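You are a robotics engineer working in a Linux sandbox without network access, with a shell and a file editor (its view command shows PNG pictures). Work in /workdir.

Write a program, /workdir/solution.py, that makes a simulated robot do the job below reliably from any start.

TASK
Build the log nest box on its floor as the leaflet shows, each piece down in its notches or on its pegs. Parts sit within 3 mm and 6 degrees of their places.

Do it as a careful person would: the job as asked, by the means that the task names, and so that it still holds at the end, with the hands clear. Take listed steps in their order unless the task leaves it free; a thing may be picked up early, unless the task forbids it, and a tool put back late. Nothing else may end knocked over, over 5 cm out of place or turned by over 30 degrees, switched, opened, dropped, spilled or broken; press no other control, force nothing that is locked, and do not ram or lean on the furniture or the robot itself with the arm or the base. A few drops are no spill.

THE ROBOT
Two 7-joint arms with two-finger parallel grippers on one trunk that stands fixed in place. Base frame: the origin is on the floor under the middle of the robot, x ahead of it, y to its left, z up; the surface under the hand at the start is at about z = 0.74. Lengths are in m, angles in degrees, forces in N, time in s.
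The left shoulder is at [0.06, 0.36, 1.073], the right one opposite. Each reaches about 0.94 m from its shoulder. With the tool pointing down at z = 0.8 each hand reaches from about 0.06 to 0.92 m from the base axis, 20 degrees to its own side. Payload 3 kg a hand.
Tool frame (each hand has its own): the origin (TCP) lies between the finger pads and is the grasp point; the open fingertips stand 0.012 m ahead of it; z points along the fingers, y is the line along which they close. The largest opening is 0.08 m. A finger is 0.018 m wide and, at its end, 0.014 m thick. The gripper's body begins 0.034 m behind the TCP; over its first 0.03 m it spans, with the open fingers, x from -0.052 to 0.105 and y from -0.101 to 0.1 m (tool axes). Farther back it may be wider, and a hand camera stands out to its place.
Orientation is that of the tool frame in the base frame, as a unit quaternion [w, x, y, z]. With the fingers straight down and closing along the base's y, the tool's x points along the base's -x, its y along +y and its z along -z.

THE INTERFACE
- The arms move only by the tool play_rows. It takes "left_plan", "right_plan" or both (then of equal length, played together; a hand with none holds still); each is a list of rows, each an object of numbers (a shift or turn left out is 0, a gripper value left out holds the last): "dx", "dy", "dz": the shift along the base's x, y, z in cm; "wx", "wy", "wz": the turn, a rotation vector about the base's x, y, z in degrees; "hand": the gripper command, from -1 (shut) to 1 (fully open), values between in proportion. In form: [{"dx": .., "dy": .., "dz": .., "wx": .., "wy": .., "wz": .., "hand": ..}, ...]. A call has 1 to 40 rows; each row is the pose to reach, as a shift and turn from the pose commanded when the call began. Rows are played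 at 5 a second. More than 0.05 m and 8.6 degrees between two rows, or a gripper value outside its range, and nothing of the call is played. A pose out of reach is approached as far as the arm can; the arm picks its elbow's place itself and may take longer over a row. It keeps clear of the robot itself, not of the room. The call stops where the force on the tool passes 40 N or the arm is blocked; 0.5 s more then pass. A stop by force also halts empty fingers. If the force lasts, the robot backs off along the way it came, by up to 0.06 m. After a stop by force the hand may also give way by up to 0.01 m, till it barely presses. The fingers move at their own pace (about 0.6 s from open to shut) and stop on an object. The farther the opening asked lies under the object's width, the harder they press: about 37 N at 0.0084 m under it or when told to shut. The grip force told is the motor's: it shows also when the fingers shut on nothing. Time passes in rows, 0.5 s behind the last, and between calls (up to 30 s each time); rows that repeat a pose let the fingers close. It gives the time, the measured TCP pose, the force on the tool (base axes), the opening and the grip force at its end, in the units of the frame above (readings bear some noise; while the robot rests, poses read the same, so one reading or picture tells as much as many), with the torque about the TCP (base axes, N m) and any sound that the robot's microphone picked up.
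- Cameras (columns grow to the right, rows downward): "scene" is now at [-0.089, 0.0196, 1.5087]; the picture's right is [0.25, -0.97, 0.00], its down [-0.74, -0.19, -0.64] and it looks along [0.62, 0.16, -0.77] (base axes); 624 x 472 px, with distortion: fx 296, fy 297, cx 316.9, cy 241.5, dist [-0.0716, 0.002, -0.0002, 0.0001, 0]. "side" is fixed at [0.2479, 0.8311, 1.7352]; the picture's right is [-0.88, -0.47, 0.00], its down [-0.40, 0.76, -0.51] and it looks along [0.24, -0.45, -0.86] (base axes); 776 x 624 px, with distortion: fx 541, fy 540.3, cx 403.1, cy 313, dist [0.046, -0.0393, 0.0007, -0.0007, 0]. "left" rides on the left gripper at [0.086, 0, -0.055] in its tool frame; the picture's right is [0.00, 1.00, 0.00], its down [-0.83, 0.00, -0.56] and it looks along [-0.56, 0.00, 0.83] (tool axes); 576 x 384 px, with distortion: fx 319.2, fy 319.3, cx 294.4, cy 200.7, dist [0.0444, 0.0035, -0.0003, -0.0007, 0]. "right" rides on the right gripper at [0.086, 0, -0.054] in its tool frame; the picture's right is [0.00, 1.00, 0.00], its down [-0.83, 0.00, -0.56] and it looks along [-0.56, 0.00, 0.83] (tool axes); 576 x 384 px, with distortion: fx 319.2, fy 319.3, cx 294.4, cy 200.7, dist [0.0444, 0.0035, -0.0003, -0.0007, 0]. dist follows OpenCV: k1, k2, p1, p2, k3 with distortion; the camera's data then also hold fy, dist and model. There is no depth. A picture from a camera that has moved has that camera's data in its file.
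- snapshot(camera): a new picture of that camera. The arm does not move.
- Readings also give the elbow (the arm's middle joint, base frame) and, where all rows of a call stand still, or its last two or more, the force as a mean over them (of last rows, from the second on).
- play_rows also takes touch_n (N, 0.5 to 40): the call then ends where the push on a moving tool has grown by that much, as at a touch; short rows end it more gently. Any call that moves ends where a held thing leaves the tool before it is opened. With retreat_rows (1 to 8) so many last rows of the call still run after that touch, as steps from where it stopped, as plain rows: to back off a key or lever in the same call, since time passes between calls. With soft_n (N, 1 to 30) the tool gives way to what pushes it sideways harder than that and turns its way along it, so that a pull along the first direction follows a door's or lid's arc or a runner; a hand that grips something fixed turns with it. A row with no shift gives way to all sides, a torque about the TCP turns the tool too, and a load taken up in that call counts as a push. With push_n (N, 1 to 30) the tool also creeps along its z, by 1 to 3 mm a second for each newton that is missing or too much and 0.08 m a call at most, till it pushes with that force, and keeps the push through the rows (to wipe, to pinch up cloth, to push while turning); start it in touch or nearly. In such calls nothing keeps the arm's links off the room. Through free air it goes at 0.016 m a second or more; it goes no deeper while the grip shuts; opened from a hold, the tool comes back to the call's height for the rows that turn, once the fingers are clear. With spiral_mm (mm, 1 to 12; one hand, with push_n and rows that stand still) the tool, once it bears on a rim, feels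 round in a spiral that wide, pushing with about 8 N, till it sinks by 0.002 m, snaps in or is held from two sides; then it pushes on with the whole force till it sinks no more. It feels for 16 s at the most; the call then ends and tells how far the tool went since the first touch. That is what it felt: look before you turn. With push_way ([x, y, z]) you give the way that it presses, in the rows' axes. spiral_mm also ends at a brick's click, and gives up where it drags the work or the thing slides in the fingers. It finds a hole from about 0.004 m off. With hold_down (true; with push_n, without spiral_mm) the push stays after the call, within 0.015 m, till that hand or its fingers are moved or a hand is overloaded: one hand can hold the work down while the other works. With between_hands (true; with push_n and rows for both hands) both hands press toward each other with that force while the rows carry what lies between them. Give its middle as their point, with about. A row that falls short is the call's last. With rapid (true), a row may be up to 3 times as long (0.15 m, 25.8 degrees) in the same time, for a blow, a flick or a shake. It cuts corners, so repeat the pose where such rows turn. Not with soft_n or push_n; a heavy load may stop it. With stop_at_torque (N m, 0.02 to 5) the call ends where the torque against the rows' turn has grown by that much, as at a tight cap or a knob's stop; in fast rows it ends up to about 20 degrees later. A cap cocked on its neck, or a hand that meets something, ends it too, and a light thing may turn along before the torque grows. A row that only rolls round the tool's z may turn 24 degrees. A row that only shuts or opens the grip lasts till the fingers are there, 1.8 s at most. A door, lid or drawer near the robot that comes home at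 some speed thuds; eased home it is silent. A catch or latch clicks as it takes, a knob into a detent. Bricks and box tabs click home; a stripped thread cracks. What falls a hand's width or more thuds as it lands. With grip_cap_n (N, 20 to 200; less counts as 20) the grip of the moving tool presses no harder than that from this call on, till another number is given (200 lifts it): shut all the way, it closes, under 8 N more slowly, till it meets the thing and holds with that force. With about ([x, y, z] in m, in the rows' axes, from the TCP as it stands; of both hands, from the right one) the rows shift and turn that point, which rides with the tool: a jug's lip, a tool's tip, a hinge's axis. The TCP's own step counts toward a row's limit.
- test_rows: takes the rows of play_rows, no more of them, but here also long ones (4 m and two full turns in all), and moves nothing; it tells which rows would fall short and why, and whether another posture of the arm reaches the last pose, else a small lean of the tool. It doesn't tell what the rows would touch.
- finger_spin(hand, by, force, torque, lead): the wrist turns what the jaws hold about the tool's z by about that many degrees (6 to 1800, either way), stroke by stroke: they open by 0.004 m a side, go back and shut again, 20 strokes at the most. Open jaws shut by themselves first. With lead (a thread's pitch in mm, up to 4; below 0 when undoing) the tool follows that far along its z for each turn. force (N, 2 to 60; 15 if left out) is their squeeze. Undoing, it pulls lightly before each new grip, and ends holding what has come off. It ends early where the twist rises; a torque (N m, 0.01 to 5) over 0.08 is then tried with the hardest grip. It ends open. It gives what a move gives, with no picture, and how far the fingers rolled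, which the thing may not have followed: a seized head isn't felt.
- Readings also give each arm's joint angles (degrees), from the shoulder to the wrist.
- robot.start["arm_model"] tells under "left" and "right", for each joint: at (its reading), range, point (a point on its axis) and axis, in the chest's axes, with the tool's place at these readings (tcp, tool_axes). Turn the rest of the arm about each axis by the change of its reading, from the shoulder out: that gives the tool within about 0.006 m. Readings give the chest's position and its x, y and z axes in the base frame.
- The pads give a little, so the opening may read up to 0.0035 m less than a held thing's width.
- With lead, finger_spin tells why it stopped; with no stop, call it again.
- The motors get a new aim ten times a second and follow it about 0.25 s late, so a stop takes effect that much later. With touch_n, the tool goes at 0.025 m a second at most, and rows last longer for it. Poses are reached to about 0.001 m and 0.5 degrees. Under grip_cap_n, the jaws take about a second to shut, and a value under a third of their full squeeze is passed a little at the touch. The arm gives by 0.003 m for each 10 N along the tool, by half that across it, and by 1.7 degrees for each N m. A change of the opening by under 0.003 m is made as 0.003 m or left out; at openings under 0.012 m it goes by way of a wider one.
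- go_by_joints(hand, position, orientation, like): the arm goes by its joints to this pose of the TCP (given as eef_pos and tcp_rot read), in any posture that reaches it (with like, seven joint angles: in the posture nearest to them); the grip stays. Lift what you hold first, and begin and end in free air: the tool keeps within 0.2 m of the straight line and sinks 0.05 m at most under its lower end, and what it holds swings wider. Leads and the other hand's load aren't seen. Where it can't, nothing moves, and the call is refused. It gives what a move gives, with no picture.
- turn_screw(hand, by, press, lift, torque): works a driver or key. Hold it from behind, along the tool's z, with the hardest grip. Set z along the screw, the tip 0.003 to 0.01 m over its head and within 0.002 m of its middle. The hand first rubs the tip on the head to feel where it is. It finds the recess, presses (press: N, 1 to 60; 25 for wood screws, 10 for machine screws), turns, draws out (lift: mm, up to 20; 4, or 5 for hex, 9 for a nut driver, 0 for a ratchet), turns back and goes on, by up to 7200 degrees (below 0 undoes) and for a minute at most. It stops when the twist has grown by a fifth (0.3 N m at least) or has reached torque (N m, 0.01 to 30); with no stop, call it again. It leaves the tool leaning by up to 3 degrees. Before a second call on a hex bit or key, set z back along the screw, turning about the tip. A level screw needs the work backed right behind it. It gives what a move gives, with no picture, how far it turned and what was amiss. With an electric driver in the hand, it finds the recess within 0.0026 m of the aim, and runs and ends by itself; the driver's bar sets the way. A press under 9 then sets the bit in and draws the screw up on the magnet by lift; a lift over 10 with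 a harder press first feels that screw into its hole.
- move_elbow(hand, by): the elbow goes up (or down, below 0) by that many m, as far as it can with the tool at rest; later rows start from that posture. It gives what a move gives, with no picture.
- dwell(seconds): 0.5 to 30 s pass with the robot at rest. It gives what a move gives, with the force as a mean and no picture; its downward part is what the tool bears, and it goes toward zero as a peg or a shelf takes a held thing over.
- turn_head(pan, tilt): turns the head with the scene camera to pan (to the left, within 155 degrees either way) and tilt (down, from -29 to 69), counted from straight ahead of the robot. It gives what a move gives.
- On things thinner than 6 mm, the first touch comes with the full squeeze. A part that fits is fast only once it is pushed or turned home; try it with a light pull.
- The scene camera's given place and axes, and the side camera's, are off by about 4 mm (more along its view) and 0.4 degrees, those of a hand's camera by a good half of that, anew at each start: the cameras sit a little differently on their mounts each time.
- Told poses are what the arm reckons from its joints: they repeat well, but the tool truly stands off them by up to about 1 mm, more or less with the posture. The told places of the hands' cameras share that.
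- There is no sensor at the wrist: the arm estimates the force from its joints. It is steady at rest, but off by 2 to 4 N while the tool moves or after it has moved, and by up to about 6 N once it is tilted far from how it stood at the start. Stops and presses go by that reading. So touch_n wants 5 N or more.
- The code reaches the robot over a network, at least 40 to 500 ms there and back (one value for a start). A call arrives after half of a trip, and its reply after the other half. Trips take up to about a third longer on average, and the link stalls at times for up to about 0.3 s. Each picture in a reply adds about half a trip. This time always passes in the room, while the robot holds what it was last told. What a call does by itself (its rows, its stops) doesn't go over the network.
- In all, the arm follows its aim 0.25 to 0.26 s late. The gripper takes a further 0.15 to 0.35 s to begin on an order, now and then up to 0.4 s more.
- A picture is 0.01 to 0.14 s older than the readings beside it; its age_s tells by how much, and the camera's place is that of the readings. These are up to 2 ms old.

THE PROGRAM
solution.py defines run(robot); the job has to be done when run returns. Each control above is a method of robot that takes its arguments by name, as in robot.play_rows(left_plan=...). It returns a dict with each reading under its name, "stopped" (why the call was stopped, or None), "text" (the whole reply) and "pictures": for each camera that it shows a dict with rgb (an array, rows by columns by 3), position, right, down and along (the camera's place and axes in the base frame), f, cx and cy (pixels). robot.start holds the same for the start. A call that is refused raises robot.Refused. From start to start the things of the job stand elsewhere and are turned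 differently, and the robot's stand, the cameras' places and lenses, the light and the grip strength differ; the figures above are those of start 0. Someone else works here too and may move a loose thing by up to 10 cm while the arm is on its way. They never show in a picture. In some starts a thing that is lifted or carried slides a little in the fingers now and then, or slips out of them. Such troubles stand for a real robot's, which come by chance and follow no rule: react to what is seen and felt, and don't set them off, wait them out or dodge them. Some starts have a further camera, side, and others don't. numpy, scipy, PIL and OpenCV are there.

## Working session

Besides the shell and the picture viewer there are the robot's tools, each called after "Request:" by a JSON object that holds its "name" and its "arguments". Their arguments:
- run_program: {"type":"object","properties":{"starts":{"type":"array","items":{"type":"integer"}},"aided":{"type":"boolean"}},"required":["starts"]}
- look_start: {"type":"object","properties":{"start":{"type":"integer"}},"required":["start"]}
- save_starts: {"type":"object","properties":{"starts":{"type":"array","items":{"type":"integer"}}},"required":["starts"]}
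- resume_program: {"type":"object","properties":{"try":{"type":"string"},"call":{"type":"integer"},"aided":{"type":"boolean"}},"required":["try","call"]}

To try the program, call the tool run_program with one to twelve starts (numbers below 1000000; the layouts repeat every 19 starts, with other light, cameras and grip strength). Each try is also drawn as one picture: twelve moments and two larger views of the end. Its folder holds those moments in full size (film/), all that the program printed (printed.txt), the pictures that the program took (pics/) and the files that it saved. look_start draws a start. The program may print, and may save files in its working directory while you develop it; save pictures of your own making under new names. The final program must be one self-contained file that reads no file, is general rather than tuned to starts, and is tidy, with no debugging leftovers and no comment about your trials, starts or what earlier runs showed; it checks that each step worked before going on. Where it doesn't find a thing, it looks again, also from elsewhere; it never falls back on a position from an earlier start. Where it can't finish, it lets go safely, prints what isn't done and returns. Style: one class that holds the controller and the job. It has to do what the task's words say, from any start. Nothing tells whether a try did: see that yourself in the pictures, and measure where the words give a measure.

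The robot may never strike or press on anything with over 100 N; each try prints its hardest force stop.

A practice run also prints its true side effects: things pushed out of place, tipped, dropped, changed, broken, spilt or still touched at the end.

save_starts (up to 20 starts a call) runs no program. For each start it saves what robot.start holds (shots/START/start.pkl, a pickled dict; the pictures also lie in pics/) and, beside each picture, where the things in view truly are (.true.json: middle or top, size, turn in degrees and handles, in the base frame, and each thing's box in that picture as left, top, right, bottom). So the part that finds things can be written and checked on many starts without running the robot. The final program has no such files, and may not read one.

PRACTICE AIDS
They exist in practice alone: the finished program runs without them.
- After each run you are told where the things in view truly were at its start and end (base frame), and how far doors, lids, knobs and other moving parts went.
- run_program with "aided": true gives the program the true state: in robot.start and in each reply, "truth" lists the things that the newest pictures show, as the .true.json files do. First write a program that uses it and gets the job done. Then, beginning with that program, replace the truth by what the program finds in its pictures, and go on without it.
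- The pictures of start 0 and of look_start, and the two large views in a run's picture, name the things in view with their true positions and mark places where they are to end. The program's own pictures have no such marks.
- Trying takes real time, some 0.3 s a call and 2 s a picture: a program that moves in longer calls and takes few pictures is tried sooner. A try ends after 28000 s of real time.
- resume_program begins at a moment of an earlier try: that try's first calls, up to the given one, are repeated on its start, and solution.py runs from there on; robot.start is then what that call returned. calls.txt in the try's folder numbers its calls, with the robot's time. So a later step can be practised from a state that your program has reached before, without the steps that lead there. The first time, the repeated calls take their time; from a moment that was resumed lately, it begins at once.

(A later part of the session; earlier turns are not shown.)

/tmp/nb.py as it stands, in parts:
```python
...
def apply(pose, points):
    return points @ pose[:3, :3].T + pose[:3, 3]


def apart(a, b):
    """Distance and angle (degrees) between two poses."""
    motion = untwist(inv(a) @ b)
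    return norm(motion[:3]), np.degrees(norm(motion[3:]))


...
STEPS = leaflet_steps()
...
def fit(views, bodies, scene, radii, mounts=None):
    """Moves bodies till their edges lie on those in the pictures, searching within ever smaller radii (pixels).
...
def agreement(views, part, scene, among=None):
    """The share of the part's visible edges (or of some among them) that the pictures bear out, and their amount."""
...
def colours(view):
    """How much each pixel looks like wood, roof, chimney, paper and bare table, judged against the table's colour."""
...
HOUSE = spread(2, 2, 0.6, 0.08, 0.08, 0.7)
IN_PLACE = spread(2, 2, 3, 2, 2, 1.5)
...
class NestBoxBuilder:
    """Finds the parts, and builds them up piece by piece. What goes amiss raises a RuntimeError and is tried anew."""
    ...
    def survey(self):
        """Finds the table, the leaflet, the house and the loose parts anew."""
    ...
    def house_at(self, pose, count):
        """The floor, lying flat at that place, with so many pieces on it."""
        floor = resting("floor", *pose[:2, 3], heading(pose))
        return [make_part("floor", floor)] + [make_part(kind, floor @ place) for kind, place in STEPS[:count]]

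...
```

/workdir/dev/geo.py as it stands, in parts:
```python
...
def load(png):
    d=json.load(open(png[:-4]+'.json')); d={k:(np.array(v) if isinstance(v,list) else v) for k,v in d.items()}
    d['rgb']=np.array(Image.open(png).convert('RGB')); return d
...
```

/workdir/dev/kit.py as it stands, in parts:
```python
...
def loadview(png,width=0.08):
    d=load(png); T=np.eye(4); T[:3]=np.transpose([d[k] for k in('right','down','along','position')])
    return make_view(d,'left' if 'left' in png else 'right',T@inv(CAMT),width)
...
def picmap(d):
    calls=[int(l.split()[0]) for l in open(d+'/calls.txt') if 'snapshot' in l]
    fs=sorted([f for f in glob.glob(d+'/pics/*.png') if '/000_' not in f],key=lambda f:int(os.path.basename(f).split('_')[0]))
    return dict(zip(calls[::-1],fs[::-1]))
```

Request:
{"name": "run_program", "arguments": {"starts": [163,164,165,166,167,168,169,170,171,172,173,174]}}

```text
start 163: the program ran to its end; ended at 1050 s after 460 calls; force stops 0; side effects: none; picture: runs/056_start163/film.png
truly, at the start (base frame, m): nest box floor middle [0.423, 0.147, 0.755], turned 92.0 degrees; long notched log middle [0.321, 0.393, 0.751], turned -92.0 degrees; long notched log middle [0.379, 0.401, 0.751], turned -84.0 degrees; short notched log middle [0.343, -0.06, 0.751], turned -90.0 degrees; short notched log middle [0.398, -0.077, 0.751], turned -90.0 degrees; long notched log middle [0.436, 0.423, 0.751], turned -84.0 degrees; long notched log middle [0.488, 0.396, 0.751], turned -93.0 degrees; short notched log middle [0.464, -0.074, 0.751], turned -89.0 degrees; short notched log middle [0.297, -0.032, 0.751], turned -92.0 degrees; long notched log middle [0.541, 0.401, 0.751], turned -92.0 degrees; long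 notched log middle [0.593, 0.414, 0.751], turned -89.0 degrees; short notched log middle [0.79, -0.111, 0.751], turned 84.0 degrees; short notched log middle [0.452, -0.369, 0.751], turned 55.0 degrees; long notched log middle [0.647, 0.402, 0.751], turned -99.0 degrees; long notched log middle [0.752, 0.491, 0.751], turned 90.0 degrees; holed gable middle [0.528, -0.137, 0.771], turned -180.0 degrees
truly, at the end (base frame, m): nest box floor middle [0.423, 0.147, 0.755], turned 92.0 degrees; long notched log middle [0.375, 0.145, 0.815], turned -88.0 degrees; long notched log middle [0.47, 0.148, 0.838], turned -88.0 degrees; short notched log middle [0.425, 0.081, 0.804], turned 2.0 degrees; short notched log middle [0.425, 0.081, 0.782], turned 2.0 degrees; long notched log middle [0.471, 0.148, 0.771], turned -88.0 degrees; long notched log middle [0.375, 0.145, 0.771], turned 92.0 degrees; short notched log middle [0.421, 0.213, 0.782], turned 2.0 degrees; short notched log middle [0.421, 0.212, 0.804], turned 2.0 degrees; long notched log middle [0.471, 0.148, 0.793], turned 92.0 degrees; long notched log middle [0.375, 0.145, 0.793], turned -88.0 degrees; short notched log middle [0.424, 0.08, 0.827], turned -178.0 degrees; short notched log middle [0.421, 0.212, 0.827], turned 2.0 degrees; long notched log middle [0.47, 0.148, 0.815], turned 92.0 degrees; long notched log middle [0.375, 0.145, 0.838], turned 92.0 degrees; holed gable middle [0.421, 0.212, 0.869], turned -88.0 degrees
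Piece 11: the right fingers did not close on their part.
The nest box is built.

start 164: the program ran to its end; ended at 1273 s after 533 calls; force stops 0; side effects: none; picture: runs/056_start164/film.png
truly, at the start (base frame, m): nest box floor middle [0.474, 0.168, 0.755], turned -179.0 degrees; long notched log middle [0.338, 0.372, 0.751], turned -91.0 degrees; long notched log middle [0.391, 0.416, 0.751], turned -94.0 degrees; short notched log middle [0.326, 0.006, 0.751], turned -92.0 degrees; short notched log middle [0.391, -0.011, 0.751], turned -94.0 degrees; long notched log middle [0.445, 0.437, 0.751], turned -90.0 degrees; long notched log middle [0.49, 0.418, 0.751], turned -90.0 degrees; short notched log middle [0.435, -0.015, 0.751], turned -90.0 degrees; short notched log middle [0.485, -0.011, 0.751], turned -95.0 degrees; long notched log middle [0.537, 0.45, 0.751], turned -85.0 degrees; long notched log middle [0.594, 0.445, 0.751], turned -88.0 degrees; short notched log middle [0.665, -0.047, 0.751], turned 61.0 degrees; short notched log middle [0.557, -0.011, 0.751], turned -85.0 degrees; long notched log middle [0.64, 0.384, 0.751], turned -88.0 degrees; long notched log middle [0.693, 0.416, 0.751], turned -94.0 degrees; holed gable middle [0.383, -0.287, 0.771], turned 46.0 degrees
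truly, at the end (base frame, m): nest box floor middle [0.474, 0.168, 0.755], turned -179.0 degrees; long notched log middle [0.473, 0.216, 0.771], turned -179.0 degrees; long notched log middle [0.474, 0.12, 0.771], turned 1.0 degrees; short notched log middle [0.54, 0.169, 0.782], turned -89.0 degrees; short notched log middle [0.408, 0.168, 0.827], turned -89.0 degrees; long notched log middle [0.475, 0.12, 0.815], turned -179.0 degrees; long notched log middle [0.473, 0.216, 0.793], turned -179.0 degrees; short notched log middle [0.54, 0.17, 0.827], turned 91.0 degrees; short notched log middle [0.408, 0.167, 0.804], turned -89.0 degrees; long notched log middle [0.475, 0.12, 0.793], turned -179.0 degrees; long notched log middle [0.475, 0.121, 0.838], turned -179.0 degrees; short notched log middle [0.54, 0.169, 0.804], turned 91.0 degrees; short notched log middle [0.408, 0.167, 0.782], turned -89.0 degrees; long notched log middle [0.473, 0.216, 0.815], turned -179.0 degrees; long notched log middle [0.473, 0.217, 0.838], turned 1.0 degrees; holed gable middle [0.408, 0.167, 0.869], turned 1.0 degrees
Piece 11: the short log left the fingers.
Piece 11: the short log left the fingers.
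Piece 14: the long log left the fingers.
The nest box is built.

start 165: the program ran to its end; ended at 867 s after 402 calls; force stops 0; side effects: none; picture: runs/056_start165/film.png
truly, at the start (base frame, m): nest box floor middle [0.622, 0.187, 0.755], turned -90.0 degrees; long notched log middle [0.442, 0.451, 0.751], turned -89.0 degrees; long notched log middle [0.498, 0.443, 0.751], turned -96.0 degrees; short notched log middle [0.441, 0.01, 0.751], turned -89.0 degrees; short notched log middle [0.487, 0.021, 0.751], turned -91.0 degrees; long notched log middle [0.547, 0.403, 0.751], turned 89.0 degrees; long notched log middle [0.585, 0.435, 0.751], turned -90.0 degrees; short notched log middle [0.535, -0.015, 0.751], turned -90.0 degrees; short notched log middle [0.456, 0.235, 0.751], turned -118.0 degrees; long notched log middle [0.639, 0.476, 0.751], turned -84.0 degrees; long notched log middle [0.694, 0.42, 0.751], turned -91.0 degrees; short notched log middle [0.608, -0.051, 0.751], turned -111.0 degrees; short notched log middle [0.678, -0.072, 0.751], turned -86.0 degrees; long notched log middle [0.742, 0.443, 0.751], turned -93.0 degrees; long notched log middle [0.838, 0.421, 0.751], turned -98.0 degrees; holed gable middle [0.732, -0.229, 0.771], turned -125.0 degrees
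truly, at the end (base frame, m): nest box floor middle [0.622, 0.187, 0.755], turned -90.0 degrees; long notched log middle [0.67, 0.187, 0.771], turned -90.0 degrees; long notched log middle [0.67, 0.187, 0.793], turned 90.0 degrees; short notched log middle [0.621, 0.253, 0.827], turned 0.0 degrees; short notched log middle [0.622, 0.121, 0.827], turned 0.0 degrees; long notched log middle [0.574, 0.187, 0.815], turned -90.0 degrees; long notched log middle [0.67, 0.187, 0.838], turned 91.0 degrees; short notched log middle [0.622, 0.253, 0.804], turned 0.0 degrees; short notched log middle [0.622, 0.121, 0.782], turned -180.0 degrees; long notched log middle [0.574, 0.187, 0.771], turned 90.0 degrees; long notched log middle [0.574, 0.187, 0.793], turned -90.0 degrees; short notched log middle [0.622, 0.253, 0.782], turned 0.0 degrees; short notched log middle [0.623, 0.121, 0.804], turned 0.0 degrees; long notched log middle [0.67, 0.188, 0.815], turned 90.0 degrees; long notched log middle [0.574, 0.187, 0.838], turned -89.0 degrees; holed gable middle [0.621, 0.253, 0.869], turned -89.0 degrees
The nest box is built.

start 166: the program ran to its end; ended at 896 s after 411 calls; force stops 0; side effects: none; picture: runs/056_start166/film.png
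truly, at the start (base frame, m): nest box floor middle [0.352, 0.156, 0.755], turned 77.0 degrees; long notched log middle [0.277, 0.41, 0.751], turned -97.0 degrees; long notched log middle [0.335, 0.387, 0.751], turned -85.0 degrees; short notched log middle [0.281, -0.104, 0.751], turned 79.0 degrees; short notched log middle [0.335, -0.065, 0.751], turned -90.0 degrees; long notched log middle [0.385, 0.385, 0.751], turned -90.0 degrees; long notched log middle [0.435, 0.385, 0.751], turned -90.0 degrees; short notched log middle [0.382, -0.061, 0.751], turned -88.0 degrees; short notched log middle [0.446, -0.092, 0.751], turned -89.0 degrees; long notched log middle [0.479, 0.394, 0.751], turned -91.0 degrees; long notched log middle [0.533, 0.375, 0.751], turned -87.0 degrees; short notched log middle [0.485, -0.065, 0.751], turned -90.0 degrees; short notched log middle [0.531, -0.074, 0.751], turned -93.0 degrees; long notched log middle [0.578, 0.42, 0.751], turned -92.0 degrees; long notched log middle [0.763, 0.439, 0.751], turned -37.0 degrees; holed gable middle [0.573, -0.227, 0.771], turned -100.0 degrees
truly, at the end (base frame, m): nest box floor middle [0.352, 0.156, 0.755], turned 77.0 degrees; long notched log middle [0.399, 0.146, 0.771], turned -103.0 degrees; long notched log middle [0.306, 0.167, 0.771], turned -103.0 degrees; short notched log middle [0.338, 0.092, 0.782], turned 167.0 degrees; short notched log middle [0.338, 0.092, 0.804], turned -13.0 degrees; long notched log middle [0.399, 0.146, 0.793], turned -103.0 degrees; long notched log middle [0.4, 0.146, 0.838], turned -102.0 degrees; short notched log middle [0.367, 0.221, 0.782], turned -13.0 degrees; short notched log middle [0.367, 0.221, 0.827], turned -13.0 degrees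; long notched log middle [0.306, 0.167, 0.815], turned -103.0 degrees; long notched log middle [0.399, 0.146, 0.815], turned 77.0 degrees; short notched log middle [0.338, 0.092, 0.827], turned -13.0 degrees; short notched log middle [0.367, 0.221, 0.804], turned 167.0 degrees; long notched log middle [0.305, 0.168, 0.793], turned -103.0 degrees; long notched log middle [0.306, 0.167, 0.838], turned -102.0 degrees; holed gable middle [0.367, 0.221, 0.869], turned -102.0 degrees
Piece 11: a chimney is no longer where it was.
The nest box is built.

start 167: the program ran to its end; ended at 859 s after 379 calls; force stops 0; side effects: none; picture: runs/056_start167/film.png
truly, at the start (base frame, m): nest box floor middle [0.506, 0.141, 0.755], turned 162.0 degrees; long notched log middle [0.373, 0.386, 0.751], turned -91.0 degrees; long notched log middle [0.428, 0.386, 0.751], turned -93.0 degrees; short notched log middle [0.381, -0.075, 0.751], turned -85.0 degrees; short notched log middle [0.438, -0.075, 0.751], turned -88.0 degrees; long notched log middle [0.482, 0.366, 0.751], turned -87.0 degrees; long notched log middle [0.542, 0.388, 0.751], turned -91.0 degrees; short notched log middle [0.485, -0.065, 0.751], turned -90.0 degrees; short notched log middle [0.549, -0.077, 0.751], turned -90.0 degrees; long notched log middle [0.589, 0.41, 0.751], turned -90.0 degrees; long notched log middle [0.633, 0.398, 0.751], turned -89.0 degrees; short notched log middle [0.661, -0.32, 0.751], turned 76.0 degrees; short notched log middle [0.624, -0.074, 0.751], turned -112.0 degrees; long notched log middle [0.677, 0.365, 0.751], turned -87.0 degrees; long notched log middle [0.844, 0.347, 0.751], turned -165.0 degrees; holed gable middle [0.458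, -0.222, 0.771], turned -108.0 degrees
truly, at the end (base frame, m): nest box floor middle [0.506, 0.141, 0.755], turned 162.0 degrees; long notched log middle [0.492, 0.096, 0.793], turned -18.0 degrees; long notched log middle [0.491, 0.096, 0.771], turned -18.0 degrees; short notched log middle [0.569, 0.121, 0.804], turned -108.0 degrees; short notched log middle [0.444, 0.163, 0.827], turned -108.0 degrees; long notched log middle [0.521, 0.187, 0.771], turned 162.0 degrees; long notched log middle [0.522, 0.187, 0.793], turned 162.0 degrees; short notched log middle [0.569, 0.121, 0.827], turned -108.0 degrees; short notched log middle [0.569, 0.121, 0.782], turned -108.0 degrees; long notched log middle [0.522, 0.188, 0.838], turned 162.0 degrees; long notched log middle [0.492, 0.096, 0.815], turned 162.0 degrees; short notched log middle [0.444, 0.162, 0.804], turned 72.0 degrees; short notched log middle [0.444, 0.162, 0.782], turned -108.0 degrees; long notched log middle [0.521, 0.187, 0.815], turned 162.0 degrees; long notched log middle [0.492, 0.097, 0.838], turned 162.0 degrees; holed gable middle [0.444, 0.163, 0.869], turned -18.0 degrees
The nest box is built.

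start 168: the program ran to its end; ended at 933 s after 379 calls; force stops 0; side effects: none; picture: runs/056_start168/film.png
truly, at the start (base frame, m): nest box floor middle [0.517, 0.168, 0.755], turned 174.0 degrees; long notched log middle [0.375, 0.504, 0.751], turned -93.0 degrees; long notched log middle [0.424, 0.385, 0.751], turned -89.0 degrees; short notched log middle [0.365, -0.042, 0.751], turned -91.0 degrees; short notched log middle [0.474, -0.055, 0.751], turned 103.0 degrees; long notched log middle [0.469, 0.394, 0.751], turned -93.0 degrees; long notched log middle [0.524, 0.422, 0.751], turned -88.0 degrees; short notched log middle [0.577, -0.36, 0.751], turned 80.0 degrees; short notched log middle [0.545, -0.061, 0.751], turned -88.0 degrees; long notched log middle [0.576, 0.426, 0.751], turned -84.0 degrees; long notched log middle [0.634, 0.401, 0.751], turned -95.0 degrees; short notched log middle [0.591, -0.037, 0.751], turned -92.0 degrees; short notched log middle [0.527, -0.168, 0.751], turned 177.0 degrees; long notched log middle [0.687, 0.39, 0.751], turned -93.0 degrees; long notched log middle [0.751, 0.357, 0.751], turned -85.0 degrees; holed gable middle [0.707, -0.109, 0.771], turned -67.0 degrees
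truly, at the end (base frame, m): nest box floor middle [0.517, 0.168, 0.755], turned 174.0 degrees; long notched log middle [0.522, 0.216, 0.771], turned -6.0 degrees; long notched log middle [0.513, 0.121, 0.838], turned -5.0 degrees; short notched log middle [0.452, 0.175, 0.782], turned -96.0 degrees; short notched log middle [0.583, 0.162, 0.782], turned 84.0 degrees; long notched log middle [0.522, 0.216, 0.838], turned -5.0 degrees; long notched log middle [0.513, 0.12, 0.771], turned 174.0 degrees; short notched log middle [0.452, 0.175, 0.827], turned 84.0 degrees; short notched log middle [0.452, 0.175, 0.804], turned -96.0 degrees; long notched log middle [0.522, 0.216, 0.793], turned -6.0 degrees; long notched log middle [0.513, 0.121, 0.793], turned 174.0 degrees; short notched log middle [0.583, 0.162, 0.827], turned -96.0 degrees; short notched log middle [0.583, 0.162, 0.804], turned -96.0 degrees; long notched log middle [0.522, 0.216, 0.815], turned 174.0 degrees; long notched log middle [0.513, 0.121, 0.815], turned -6.0 degrees; holed gable middle [0.583, 0.162, 0.869], turned -5.0 degrees
The nest box is built.

start 169: the program ran to its end; ended at 1095 s after 459 calls; force stops 0; side effects: none; picture: runs/056_start169/film.png
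truly, at the start (base frame, m): nest box floor middle [0.571, 0.121, 0.755], turned -173.0 degrees; long notched log middle [0.417, 0.342, 0.751], turned -100.0 degrees; long notched log middle [0.478, 0.346, 0.751], turned -93.0 degrees; short notched log middle [0.434, -0.119, 0.751], turned -89.0 degrees; short notched log middle [0.485, -0.115, 0.751], turned -90.0 degrees; long notched log middle [0.531, 0.361, 0.751], turned 83.0 degrees; long notched log middle [0.585, 0.335, 0.751], turned -90.0 degrees; short notched log middle [0.501, -0.357, 0.751], turned -14.0 degrees; short notched log middle [0.621, -0.1, 0.751], turned -91.0 degrees; long notched log middle [0.647, 0.33, 0.751], turned -93.0 degrees; long notched log middle [0.694, 0.491, 0.751], turned 9.0 degrees; short notched log middle [0.555, -0.131, 0.751], turned 78.0 degrees; short notched log middle [0.686, -0.133, 0.751], turned -91.0 degrees; long notched log middle [0.754, 0.353, 0.751], turned -72.0 degrees; long notched log middle [0.834, 0.39, 0.751], turned -82.0 degrees; holed gable middle [0.499, -0.245, 0.771], turned -88.0 degrees
truly, at the end (base frame, m): nest box floor middle [0.571, 0.121, 0.755], turned -173.0 degrees; long notched log middle [0.577, 0.073, 0.815], turned -173.0 degrees; long notched log middle [0.565, 0.168, 0.815], turned 7.0 degrees; short notched log middle [0.505, 0.112, 0.827], turned -83.0 degrees; short notched log middle [0.636, 0.129, 0.804], turned -83.0 degrees; long notched log middle [0.576, 0.073, 0.838], turned 7.0 degrees; long notched log middle [0.577, 0.073, 0.771], turned -173.0 degrees; short notched log middle [0.636, 0.129, 0.827], turned -83.0 degrees; short notched log middle [0.505, 0.112, 0.782], turned -83.0 degrees; long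 notched log middle [0.565, 0.168, 0.771], turned -173.0 degrees; long notched log middle [0.577, 0.073, 0.793], turned 7.0 degrees; short notched log middle [0.636, 0.129, 0.782], turned 97.0 degrees; short notched log middle [0.505, 0.112, 0.804], turned -83.0 degrees; long notched log middle [0.565, 0.168, 0.793], turned 7.0 degrees; long notched log middle [0.564, 0.168, 0.838], turned 7.0 degrees; holed gable middle [0.635, 0.129, 0.869], turned 7.0 degrees
Piece 7: the short log left the fingers.
Piece 14: the long log left the fingers.
The nest box is built.

start 170: the program ran to its end; ended at 1277 s after 563 calls; force stops 0; side effects: none; picture: runs/056_start170/film.png
truly, at the start (base frame, m): nest box floor middle [0.568, 0.19, 0.755], turned 168.0 degrees; long notched log middle [0.435, 0.414, 0.751], turned -95.0 degrees; long notched log middle [0.494, 0.45, 0.751], turned -89.0 degrees; short notched log middle [0.438, -0.011, 0.751], turned -86.0 degrees; short notched log middle [0.512, -0.016, 0.751], turned -89.0 degrees; long notched log middle [0.543, 0.416, 0.751], turned -93.0 degrees; long notched log middle [0.592, 0.416, 0.751], turned -90.0 degrees; short notched log middle [0.589, -0.279, 0.751], turned 0.0 degrees; short notched log middle [0.809, -0.061, 0.751], turned -87.0 degrees; long notched log middle [0.64, 0.422, 0.751], turned -86.0 degrees; long notched log middle [0.69, 0.427, 0.751], turned -93.0 degrees; short notched log middle [0.629, -0.1, 0.751], turned 86.0 degrees; short notched log middle [0.702, -0.03, 0.751], turned -83.0 degrees; long notched log middle [0.74, 0.435, 0.751], turned -90.0 degrees; long notched log middle [0.871, 0.445, 0.751], turned 94.0 degrees; holed gable middle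 [0.523, -0.167, 0.771], turned 128.0 degrees
truly, at the end (base frame, m): nest box floor middle [0.568, 0.19, 0.755], turned 168.0 degrees; long notched log middle [0.578, 0.237, 0.771], turned 168.0 degrees; long notched log middle [0.579, 0.238, 0.838], turned 168.0 degrees; short notched log middle [0.633, 0.177, 0.804], turned -102.0 degrees; short notched log middle [0.633, 0.176, 0.782], turned -102.0 degrees; long notched log middle [0.559, 0.143, 0.815], turned -12.0 degrees; long notched log middle [0.559, 0.143, 0.771], turned 168.0 degrees; short notched log middle [0.504, 0.204, 0.782], turned 78.0 degrees; short notched log middle [0.504, 0.204, 0.827], turned -102.0 degrees; long notched log middle [0.578, 0.237, 0.793], turned -12.0 degrees; long notched log middle [0.558, 0.143, 0.793], turned 168.0 degrees; short notched log middle [0.633, 0.177, 0.827], turned 78.0 degrees; short notched log middle [0.504, 0.204, 0.804], turned -102.0 degrees; long notched log middle [0.578, 0.237, 0.815], turned 168.0 degrees; long notched log middle [0.559, 0.144, 0.838], turned 168.0 degrees; holed gable middle [0.634, 0.177, 0.869], turned -12.0 degrees
Piece 4: the short log left the fingers.
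Piece 6: the long log left the fingers.
Piece 7: the short log left the fingers.
The nest box is built.

start 171: the program ran to its end; ended at 1037 s after 506 calls; force stops 0; side effects: none; picture: runs/056_start171/film.png
truly, at the start (base frame, m): nest box floor middle [0.543, 0.223, 0.755], turned -179.0 degrees; long notched log middle [0.367, 0.389, 0.751], turned -95.0 degrees; long notched log middle [0.43, 0.433, 0.751], turned -92.0 degrees; short notched log middle [0.413, 0.009, 0.751], turned 53.0 degrees; short notched log middle [0.758, -0.043, 0.751], turned -83.0 degrees; long notched log middle [0.482, 0.431, 0.751], turned -84.0 degrees; long notched log middle [0.538, 0.452, 0.751], turned -87.0 degrees; short notched log middle [0.5, 0.0, 0.751], turned 93.0 degrees; short notched log middle [0.562, -0.006, 0.751], turned -94.0 degrees; long notched log middle [0.585, 0.435, 0.751], turned -90.0 degrees; long notched log middle [0.636, 0.469, 0.751], turned 81.0 degrees; short notched log middle [0.513, -0.269, 0.751], turned -1.0 degrees; short notched log middle [0.621, 0.003, 0.751], turned -98.0 degrees; long notched log middle [0.685, 0.435, 0.751], turned -90.0 degrees; long notched log middle [0.767, 0.409, 0.751], turned 116.0 degrees; holed gable middle [0.468, -0.116, 0.771], turned -88.0 degrees
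truly, at the end (base frame, m): nest box floor middle [0.543, 0.223, 0.755], turned -179.0 degrees; long notched log middle [0.544, 0.176, 0.838], turned 1.0 degrees; long notched log middle [0.543, 0.271, 0.771], turned -179.0 degrees; short notched log middle [0.478, 0.222, 0.782], turned 91.0 degrees; short notched log middle [0.477, 0.222, 0.827], turned -89.0 degrees; long notched log middle [0.545, 0.175, 0.771], turned -179.0 degrees; long notched log middle [0.543, 0.271, 0.793], turned 1.0 degrees; short notched log middle [0.61, 0.225, 0.782], turned 91.0 degrees; short notched log middle [0.478, 0.222, 0.804], turned -89.0 degrees; long notched log middle [0.544, 0.175, 0.815], turned 1.0 degrees; long notched log middle [0.542, 0.271, 0.815], turned 1.0 degrees; short notched log middle [0.609, 0.225, 0.827], turned -89.0 degrees; short notched log middle [0.61, 0.225, 0.804], turned -89.0 degrees; long notched log middle [0.545, 0.176, 0.793], turned -179.0 degrees; long notched log middle [0.542, 0.271, 0.838], turned -179.0 degrees; holed gable middle [0.61, 0.225, 0.869], turned -179.0 degrees
Piece 13: the long log left the fingers.
Piece 17: the ridge does not lie as expected.
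Piece 18: the roof left the fingers.
The nest box is built.

start 172: the program ran to its end; ended at 1013 s after 467 calls; force stops 0; side effects: none; picture: runs/056_start172/film.png
truly, at the start (base frame, m): nest box floor middle [0.532, 0.249, 0.755], turned -4.0 degrees; long notched log middle [0.432, 0.498, 0.751], turned -94.0 degrees; long notched log middle [0.485, 0.485, 0.751], turned -90.0 degrees; short notched log middle [0.432, 0.02, 0.751], turned -85.0 degrees; short notched log middle [0.485, 0.021, 0.751], turned -85.0 degrees; long notched log middle [0.534, 0.482, 0.751], turned -87.0 degrees; long notched log middle [0.585, 0.485, 0.751], turned -90.0 degrees; short notched log middle [0.535, 0.05, 0.751], turned -89.0 degrees; short notched log middle [0.592, 0.04, 0.751], turned -91.0 degrees; long notched log middle [0.628, 0.53, 0.751], turned -89.0 degrees; long notched log middle [0.687, 0.453, 0.751], turned -91.0 degrees; short notched log middle [0.635, 0.035, 0.751], turned -90.0 degrees; short notched log middle [0.69, 0.004, 0.751], turned -81.0 degrees; long notched log middle [0.768, 0.475, 0.751], turned 82.0 degrees; long notched log middle [0.785, 0.632, 0.751], turned -168.0 degrees; holed gable middle [0.63, -0.245, 0.771], turned -129.0 degrees
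truly, at the end (base frame, m): nest box floor middle [0.532, 0.249, 0.755], turned -4.0 degrees; long notched log middle [0.536, 0.297, 0.793], turned 176.0 degrees; long notched log middle [0.529, 0.201, 0.793], turned 176.0 degrees; short notched log middle [0.598, 0.244, 0.804], turned -94.0 degrees; short notched log middle [0.467, 0.253, 0.782], turned -94.0 degrees; long notched log middle [0.536, 0.297, 0.815], turned -4.0 degrees; long notched log middle [0.529, 0.201, 0.815], turned 176.0 degrees; short notched log middle [0.598, 0.244, 0.782], turned -94.0 degrees; short notched log middle [0.466, 0.254, 0.827], turned -94.0 degrees; long notched log middle [0.536, 0.297, 0.838], turned -4.0 degrees; long notched log middle [0.529, 0.201, 0.838], turned -4.0 degrees; short notched log middle [0.598, 0.244, 0.827], turned -94.0 degrees; short notched log middle [0.467, 0.254, 0.804], turned -94.0 degrees; long notched log middle [0.536, 0.297, 0.771], turned -4.0 degrees; long notched log middle [0.529, 0.201, 0.771], turned 176.0 degrees; holed gable middle [0.467, 0.254, 0.869], turned -4.0 degrees
Piece 1: the left hand met something.
Piece 14: the long log left the fingers.
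The nest box is built.

start 173: the program ran to its end; ended at 1007 s after 466 calls; force stops 0; side effects: none; picture: runs/056_start173/film.png
truly, at the start (base frame, m): nest box floor middle [0.573, 0.088, 0.755], turned -6.0 degrees; long notched log middle [0.425, 0.402, 0.751], turned -94.0 degrees; long notched log middle [0.484, 0.337, 0.751], turned -94.0 degrees; short notched log middle [0.48, -0.073, 0.751], turned -12.0 degrees; short notched log middle [0.414, 0.09, 0.751], turned 94.0 degrees; long notched log middle [0.539, 0.344, 0.751], turned -89.0 degrees; long notched log middle [0.585, 0.335, 0.751], turned -90.0 degrees; short notched log middle [0.709, -0.126, 0.751], turned -112.0 degrees; short notched log middle [0.592, -0.144, 0.751], turned -89.0 degrees; long notched log middle [0.636, 0.301, 0.751], turned -93.0 degrees; long notched log middle [0.687, 0.334, 0.751], turned -87.0 degrees; short notched log middle [0.635, -0.115, 0.751], turned -90.0 degrees; short notched log middle [0.844, -0.183, 0.751], turned 118.0 degrees; long notched log middle [0.741, 0.343, 0.751], turned -87.0 degrees; long notched log middle [0.804, 0.32, 0.751], turned -89.0 degrees; holed gable middle [0.55, -0.283, 0.771], turned -85.0 degrees
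truly, at the end (base frame, m): nest box floor middle [0.573, 0.088, 0.755], turned -6.0 degrees; long notched log middle [0.568, 0.04, 0.771], turned 174.0 degrees; long notched log middle [0.578, 0.136, 0.771], turned 174.0 degrees; short notched log middle [0.508, 0.095, 0.782], turned 84.0 degrees; short notched log middle [0.639, 0.081, 0.782], turned 84.0 degrees; long notched log middle [0.578, 0.136, 0.815], turned -6.0 degrees; long notched log middle [0.578, 0.136, 0.838], turned -6.0 degrees; short notched log middle [0.639, 0.081, 0.804], turned -96.0 degrees; short notched log middle [0.639, 0.081, 0.827], turned -96.0 degrees; long notched log middle [0.568, 0.04, 0.815], turned -6.0 degrees; long notched log middle [0.578, 0.136, 0.793], turned -6.0 degrees; short notched log middle [0.508, 0.095, 0.804], turned -96.0 degrees; short notched log middle [0.507, 0.095, 0.827], turned -96.0 degrees; long notched log middle [0.568, 0.04, 0.793], turned -6.0 degrees; long notched log middle [0.568, 0.041, 0.838], turned -6.0 degrees; holed gable middle [0.638, 0.082, 0.869], turned -6.0 degrees
Piece 5: the left hand met something.
The nest box is built.

start 174: the program ran to its end; ended at 856 s after 387 calls; force stops 0; side effects: none; picture: runs/056_start174/film.png
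truly, at the start (base frame, m): nest box floor middle [0.585, 0.262, 0.755], turned 175.0 degrees; long notched log middle [0.414, 0.359, 0.751], turned 81.0 degrees; long notched log middle [0.473, 0.512, 0.751], turned -91.0 degrees; short notched log middle [0.421, 0.118, 0.751], turned -88.0 degrees; short notched log middle [0.479, 0.024, 0.751], turned -89.0 degrees; long notched log middle [0.517, 0.469, 0.751], turned -88.0 degrees; long notched log middle [0.584, 0.49, 0.751], turned -95.0 degrees; short notched log middle [0.531, 0.043, 0.751], turned -95.0 degrees; short notched log middle [0.585, 0.073, 0.751], turned -89.0 degrees; long notched log middle [0.639, 0.47, 0.751], turned -89.0 degrees; long notched log middle [0.685, 0.485, 0.751], turned -90.0 degrees; short notched log middle [0.663, 0.039, 0.751], turned -71.0 degrees; short notched log middle [0.798, -0.004, 0.751], turned -96.0 degrees; long notched log middle [0.759, 0.425, 0.751], turned -106.0 degrees; long notched log middle [0.62, 0.638, 0.751], turned 163.0 degrees; holed gable middle [0.451, -0.179, 0.771], turned -158.0 degrees
truly, at the end (base frame, m): nest box floor middle [0.585, 0.262, 0.755], turned 176.0 degrees; long notched log middle [0.589, 0.309, 0.771], turned -5.0 degrees; long notched log middle [0.582, 0.214, 0.815], turned 176.0 degrees; short notched log middle [0.651, 0.256, 0.782], turned -95.0 degrees; short notched log middle [0.651, 0.257, 0.827], turned -94.0 degrees; long notched log middle [0.589, 0.31, 0.815], turned -4.0 degrees; long notched log middle [0.581, 0.214, 0.771], turned 176.0 degrees; short notched log middle [0.52, 0.267, 0.804], turned -94.0 degrees; short notched log middle [0.651, 0.256, 0.804], turned -95.0 degrees; long notched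 log middle [0.589, 0.309, 0.838], turned -4.0 degrees; long notched log middle [0.582, 0.214, 0.838], turned 176.0 degrees; short notched log middle [0.519, 0.267, 0.782], turned -95.0 degrees; short notched log middle [0.52, 0.267, 0.827], turned -94.0 degrees; long notched log middle [0.589, 0.309, 0.793], turned 176.0 degrees; long notched log middle [0.582, 0.214, 0.793], turned 176.0 degrees; holed gable middle [0.651, 0.257, 0.869], turned 176.0 degrees
The nest box is built.
```

```bash
cd /workdir; cmp solution.py runs/056_start163/solution.py && echo same; cp solution.py final_056.py; cat dev/ends.py; cat dev/t48.py; cat dev/t44.py | head -30; python dev/ends.py runs/056_*
```

```text
same
# the program's own last close picture of each run, with the model drawn at the nominal places
from kit import *
ims=[]
for d in sys.argv[1:]:
    fs=sorted(glob.glob(d+'/pics/*.png'),key=lambda f:int(os.path.basename(f).split('_')[0]))
    a=cv2.resize(np.array(Image.open(fs[-1]).convert('RGB')),(576,384)); b=np.array(Image.open(sorted(glob.glob(d+'/film/*.png'))[-1]).convert('RGB'))
    b=cv2.resize(b,(int(b.shape[1]*384/b.shape[0]),384)); b=cv2.resize(b,(512,384))
    im=np.hstack([a,b]); cv2.putText(im,d.split('/')[-1],(8,22),0,.7,(255,255,255),2); ims.append(im)
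tile(ims,2,'v/a.png',.85)
from t44 import *
d,a,b=sys.argv[1],int(sys.argv[2]),int(sys.argv[3])
job=restored(d,a); V=survey_views(d,a,b,job); job.calibrated=True; job.overview=lambda:V[:14]; rest=[V[14:]]
job.close_views=lambda*a:rest.pop() if rest else []
t=time.time(); job.survey(); print('house',len(job.house)-1,dict(Counter(p.kind for p in job.loose)),dict(job.missing()),'%.0fs'%(time.time()-t),'close used',not rest)
for p in job.loose:
    if askew(p): print(p.kind,tw(inv(job.pieces_to_come()[0].pose)@p.pose),p.likeness)
print(simulate(job))
# re-survey offline: the house fit and sits() of the top pieces
from t4 import *
def survey_views(d,a,b,job):
    PM=picmap(d); V=[]
    for n in sorted(PM):
        if a<n<=b:
            v=loadview(PM[n]); v.pose=v.told@job.mounts[v.hand]; v.colours=colours(v); v.n=n; V.append(v)
    return V
def tw(T): return np.array2string(untwist(T)*[1e3,1e3,1e3,57.3,57.3,57.3],precision=1,suppress_small=True)
if __name__=='__main__':
    d,a,b=sys.argv[1],int(sys.argv[2]),int(sys.argv[3])
    job=restored(d,a); V=survey_views(d,a,b,job)[:14]; job.loose=[]
    old=job.house[0].pose.copy(); job.find_house(V,[]); print('house',len(job.house)-1,tw(inv(old)@job.house[0].pose))
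    for piece in job.house[-6:]:
        seen, near, scene = changed(piece), best_views(V, piece), without(job.scene(), piece)
        l0=likeness(near,seen,scene)
        fit(near, [([seen], IN_PLACE)], scene, (5, 4, 3, 2))
        print(piece.kind,tw(inv(piece.pose)@seen.pose),'%.2f -> %.2f'%(l0,likeness(near,seen,scene)),[v.n for v in near])
    near=best_views(V,job.house[-1],6); ims=[]
    for v in near:
        im=overlay(v,job.house,3); c=project(v,job.house[-1].pose[:3,3]-[0,0,.06])*3
        M=np.float32([[1,0,350-c[0]],[0,1,300-c[1]]]); im=cv2.warpAffine(im,M,(700,600)); cv2.putText(im,str(v.n),(10,30),0,1,(255,255,255),2); ims.append(im)
    tile(ims,3,'v/a.png',0.85)
```

View /workdir/v/a.png

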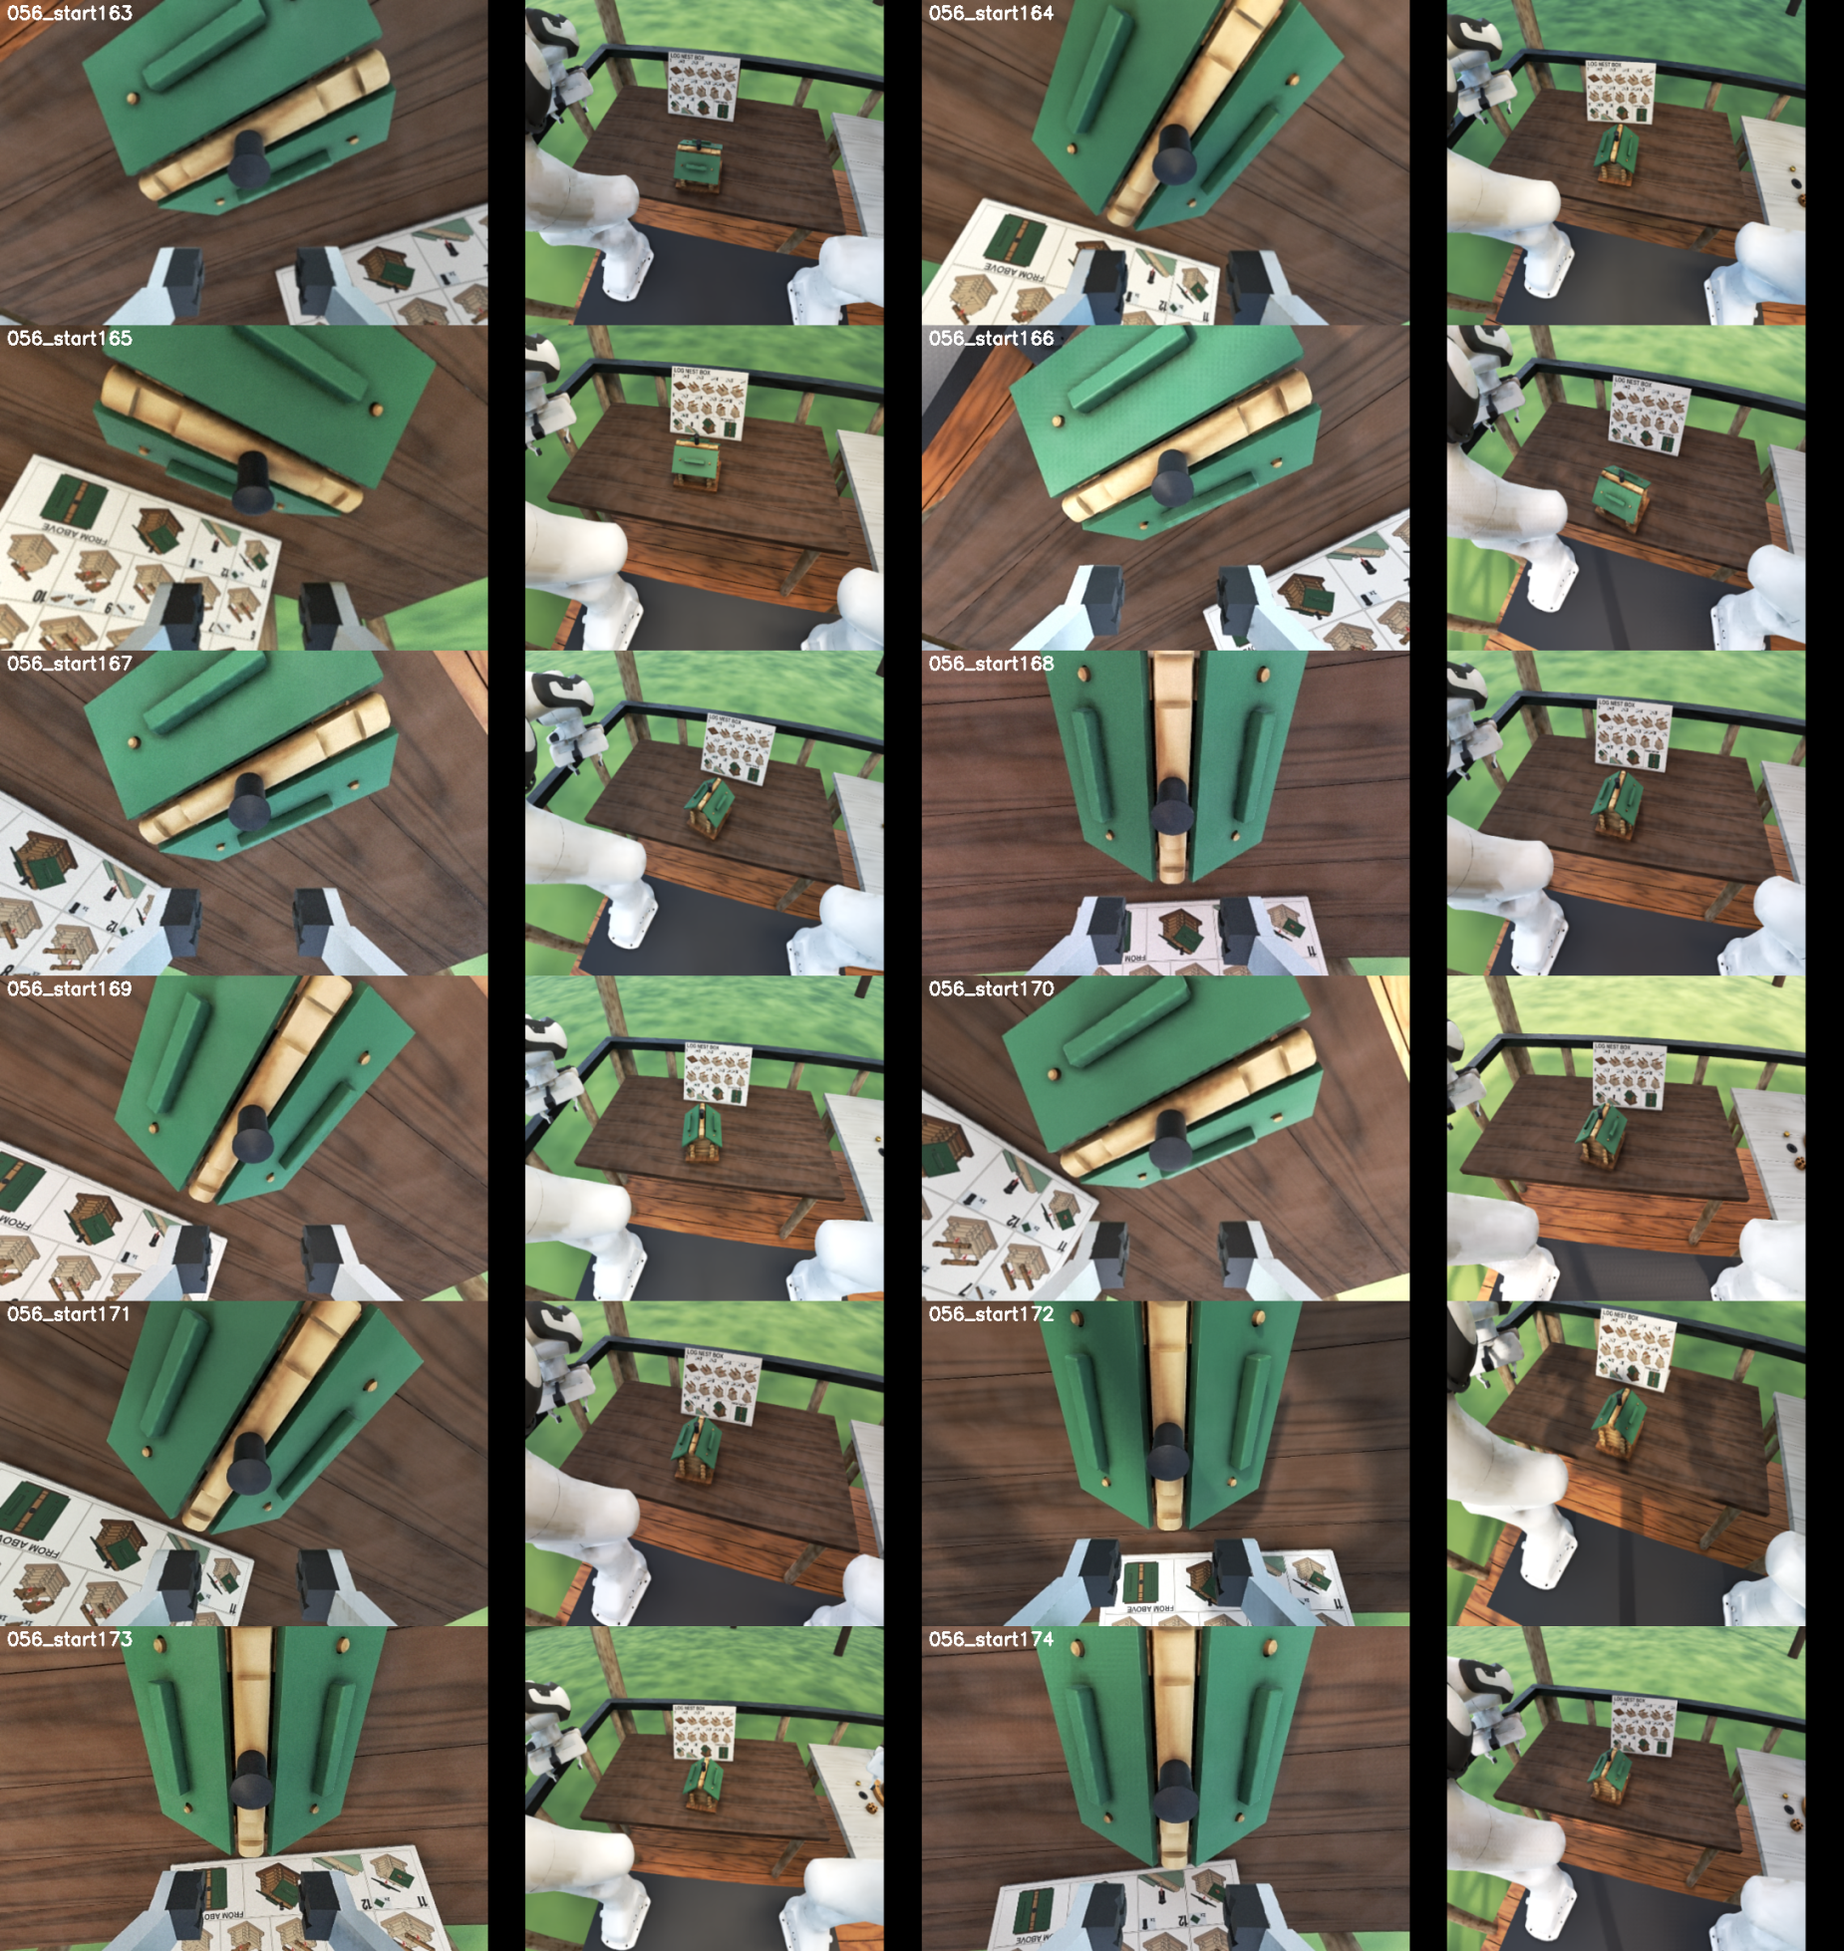

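```bash
cd /workdir; cat > dev/t55.py <<'E'
# hook-free runs: calibrate offline from the first survey, then measure the top parts in the last picture
from kit import *
class R:
    start=pickle.load(open('/workdir/shots/0/start.pkl','rb')); Refused=KeyError
for d in sys.argv[1:]:
    PM=picmap(d); ns=sorted(PM); job=NestBoxBuilder(R)
    def V(ns):
        out=[]
        for n in ns:
            v=loadview(PM[n]); v.pose=v.told@job.mounts[v.hand]; v.colours=colours(v); out.append(v)
        return out
    job.overview=lambda:V(ns[:14]); rest=[ns[16:18],ns[14:16]]
    job.close_views=lambda*a:V(rest.pop()) if rest else []
    job.survey(); f0=job.house[0].pose
    v=loadview(PM[ns[-1]],0.036); v.pose=v.told@job.mounts[v.hand]
    H=job.house_at(f0,20); fit([v],[(H,HOUSE)],H,(10,7,5,3,2,2)); fit([v],[([p],IN_PLACE) for p in H[17:]],H,(4,3,2,2))
    s=d[5:]+' '
    for p,(k,pl) in zip(H[17:],STEPS[16:]):
        mid=(p.shape.low+p.shape.high)/2
        e=[norm(apply(inv(f)@p.pose,mid)-apply(pl,mid))*1e3 for f in (f0,H[0].pose)]
        s+=' | %s %.1f (%.1f) %.1fdeg a%.2f'%(k[:2],*e,apart(inv(f0)@p.pose,pl)[1],agreement([v],p,H)[0])
    print(s,flush=True)
E
(python dev/t55.py runs/056_start16[3-8] > /tmp/m1.txt 2>&1 &) ; python dev/t55.py runs/056_start169 runs/056_start17* > /tmp/m2.txt 2>&1; sleep 8; cat /tmp/m1.txt /tmp/m2.txt
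python - <<'E'
import numpy as np
# true end poses as told: floor (x,y,yaw), holed gable, two top long logs
T={163:((.423,.147,92),(.421,.212),(.470,.148),(.375,.145)),164:((.474,.168,-179),(.408,.167),(.475,.121),(.473,.217)),165:((.622,.187,-90),(.621,.253),(.670,.187),(.574,.187)),
166:((.352,.156,77),(.367,.221),(.4,.146),(.306,.167)),167:((.506,.141,162),(.444,.163),(.522,.188),(.492,.097)),168:((.517,.168,174),(.583,.162),(.513,.121),(.522,.216)),
169:((.571,.121,-173),(.635,.129),(.576,.073),(.564,.168)),170:((.568,.19,168),(.634,.177),(.579,.238),(.559,.144)),171:((.543,.223,-179),(.61,.225),(.544,.176),(.542,.271)),
172:((.532,.249,-4),(.467,.254),(.536,.297),(.529,.201)),173:((.573,.088,-6),(.638,.082),(.578,.136),(.568,.041)),174:((.585,.262,176),(.651,.257),(.589,.309),(.582,.214))}
for k,((x,y,a),*P) in T.items():
    c,s=np.cos(np.radians(a)),np.sin(np.radians(a)); L=abs((np.array(P)-[x,y])@[[c,-s],[s,c]])*1e3
    print(k,np.linalg.norm(L-[[66,0],[0,48],[0,48]],axis=1).round(1),end='; ')
E
```

```text
056_start163  | ri 2.3 (0.3) 1.2deg a0.84 | ro 3.5 (1.3) 0.2deg a0.95 | ro 0.8 (1.4) 1.1deg a0.80 | ch 2.4 (0.3) 0.3deg a0.76
056_start169  | ri 2.2 (0.2) 2.0deg a0.91 | ro 0.9 (2.7) 1.1deg a0.85 | ro 2.6 (0.8) 0.2deg a0.75 | ch 2.7 (0.6) 0.2deg a0.85
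056_start170  | ri 2.5 (0.4) 1.6deg a0.86 | ro 2.5 (0.2) 0.1deg a0.99 | ro 1.1 (2.0) 1.4deg a0.78 | ch 2.5 (0.2) 0.1deg a0.78
056_start171  | ri 1.5 (0.1) 2.7deg a0.92 | ro 2.5 (3.2) 1.4deg a0.83 | ro 1.8 (0.2) 0.2deg a0.78 | ch 1.9 (0.5) 0.1deg a0.85
056_start172  | ri 2.5 (0.8) 0.8deg a0.86 | ro 3.5 (3.9) 1.4deg a0.88 | ro 1.4 (1.2) 0.7deg a0.79 | ch 1.5 (0.3) 0.6deg a0.78
056_start173  | ri 3.6 (1.2) 0.6deg a0.92 | ro 2.4 (3.2) 1.0deg a0.87 | ro 2.7 (0.3) 0.2deg a0.76 | ch 3.0 (0.6) 0.2deg a0.85
056_start174  | ri 3.2 (1.3) 1.1deg a0.84 | ro 2.4 (2.2) 0.4deg a0.78 | ro 1.9 (2.3) 0.7deg a0.81 | ch 2.0 (0.6) 0.2deg a0.81
163 [1.  1.2 0.3]; 164 [0.2 1.  1. ]; 165 [1. 0. 0.]; 166 [0.7 1.5 0.8]; 167 [1.8 1.8 1.8]; 168 [1.  1.3 0.3]; 169 [1.5 0.9 1.3]; 170 [1.6 1.5 1.4]; 171 [1.3 1.  0.2]; 172 [0.9 0.7 0.4]; 173 [1.1 0.3 0.7]; 174 [0.4 1.1 0.4]; 
```

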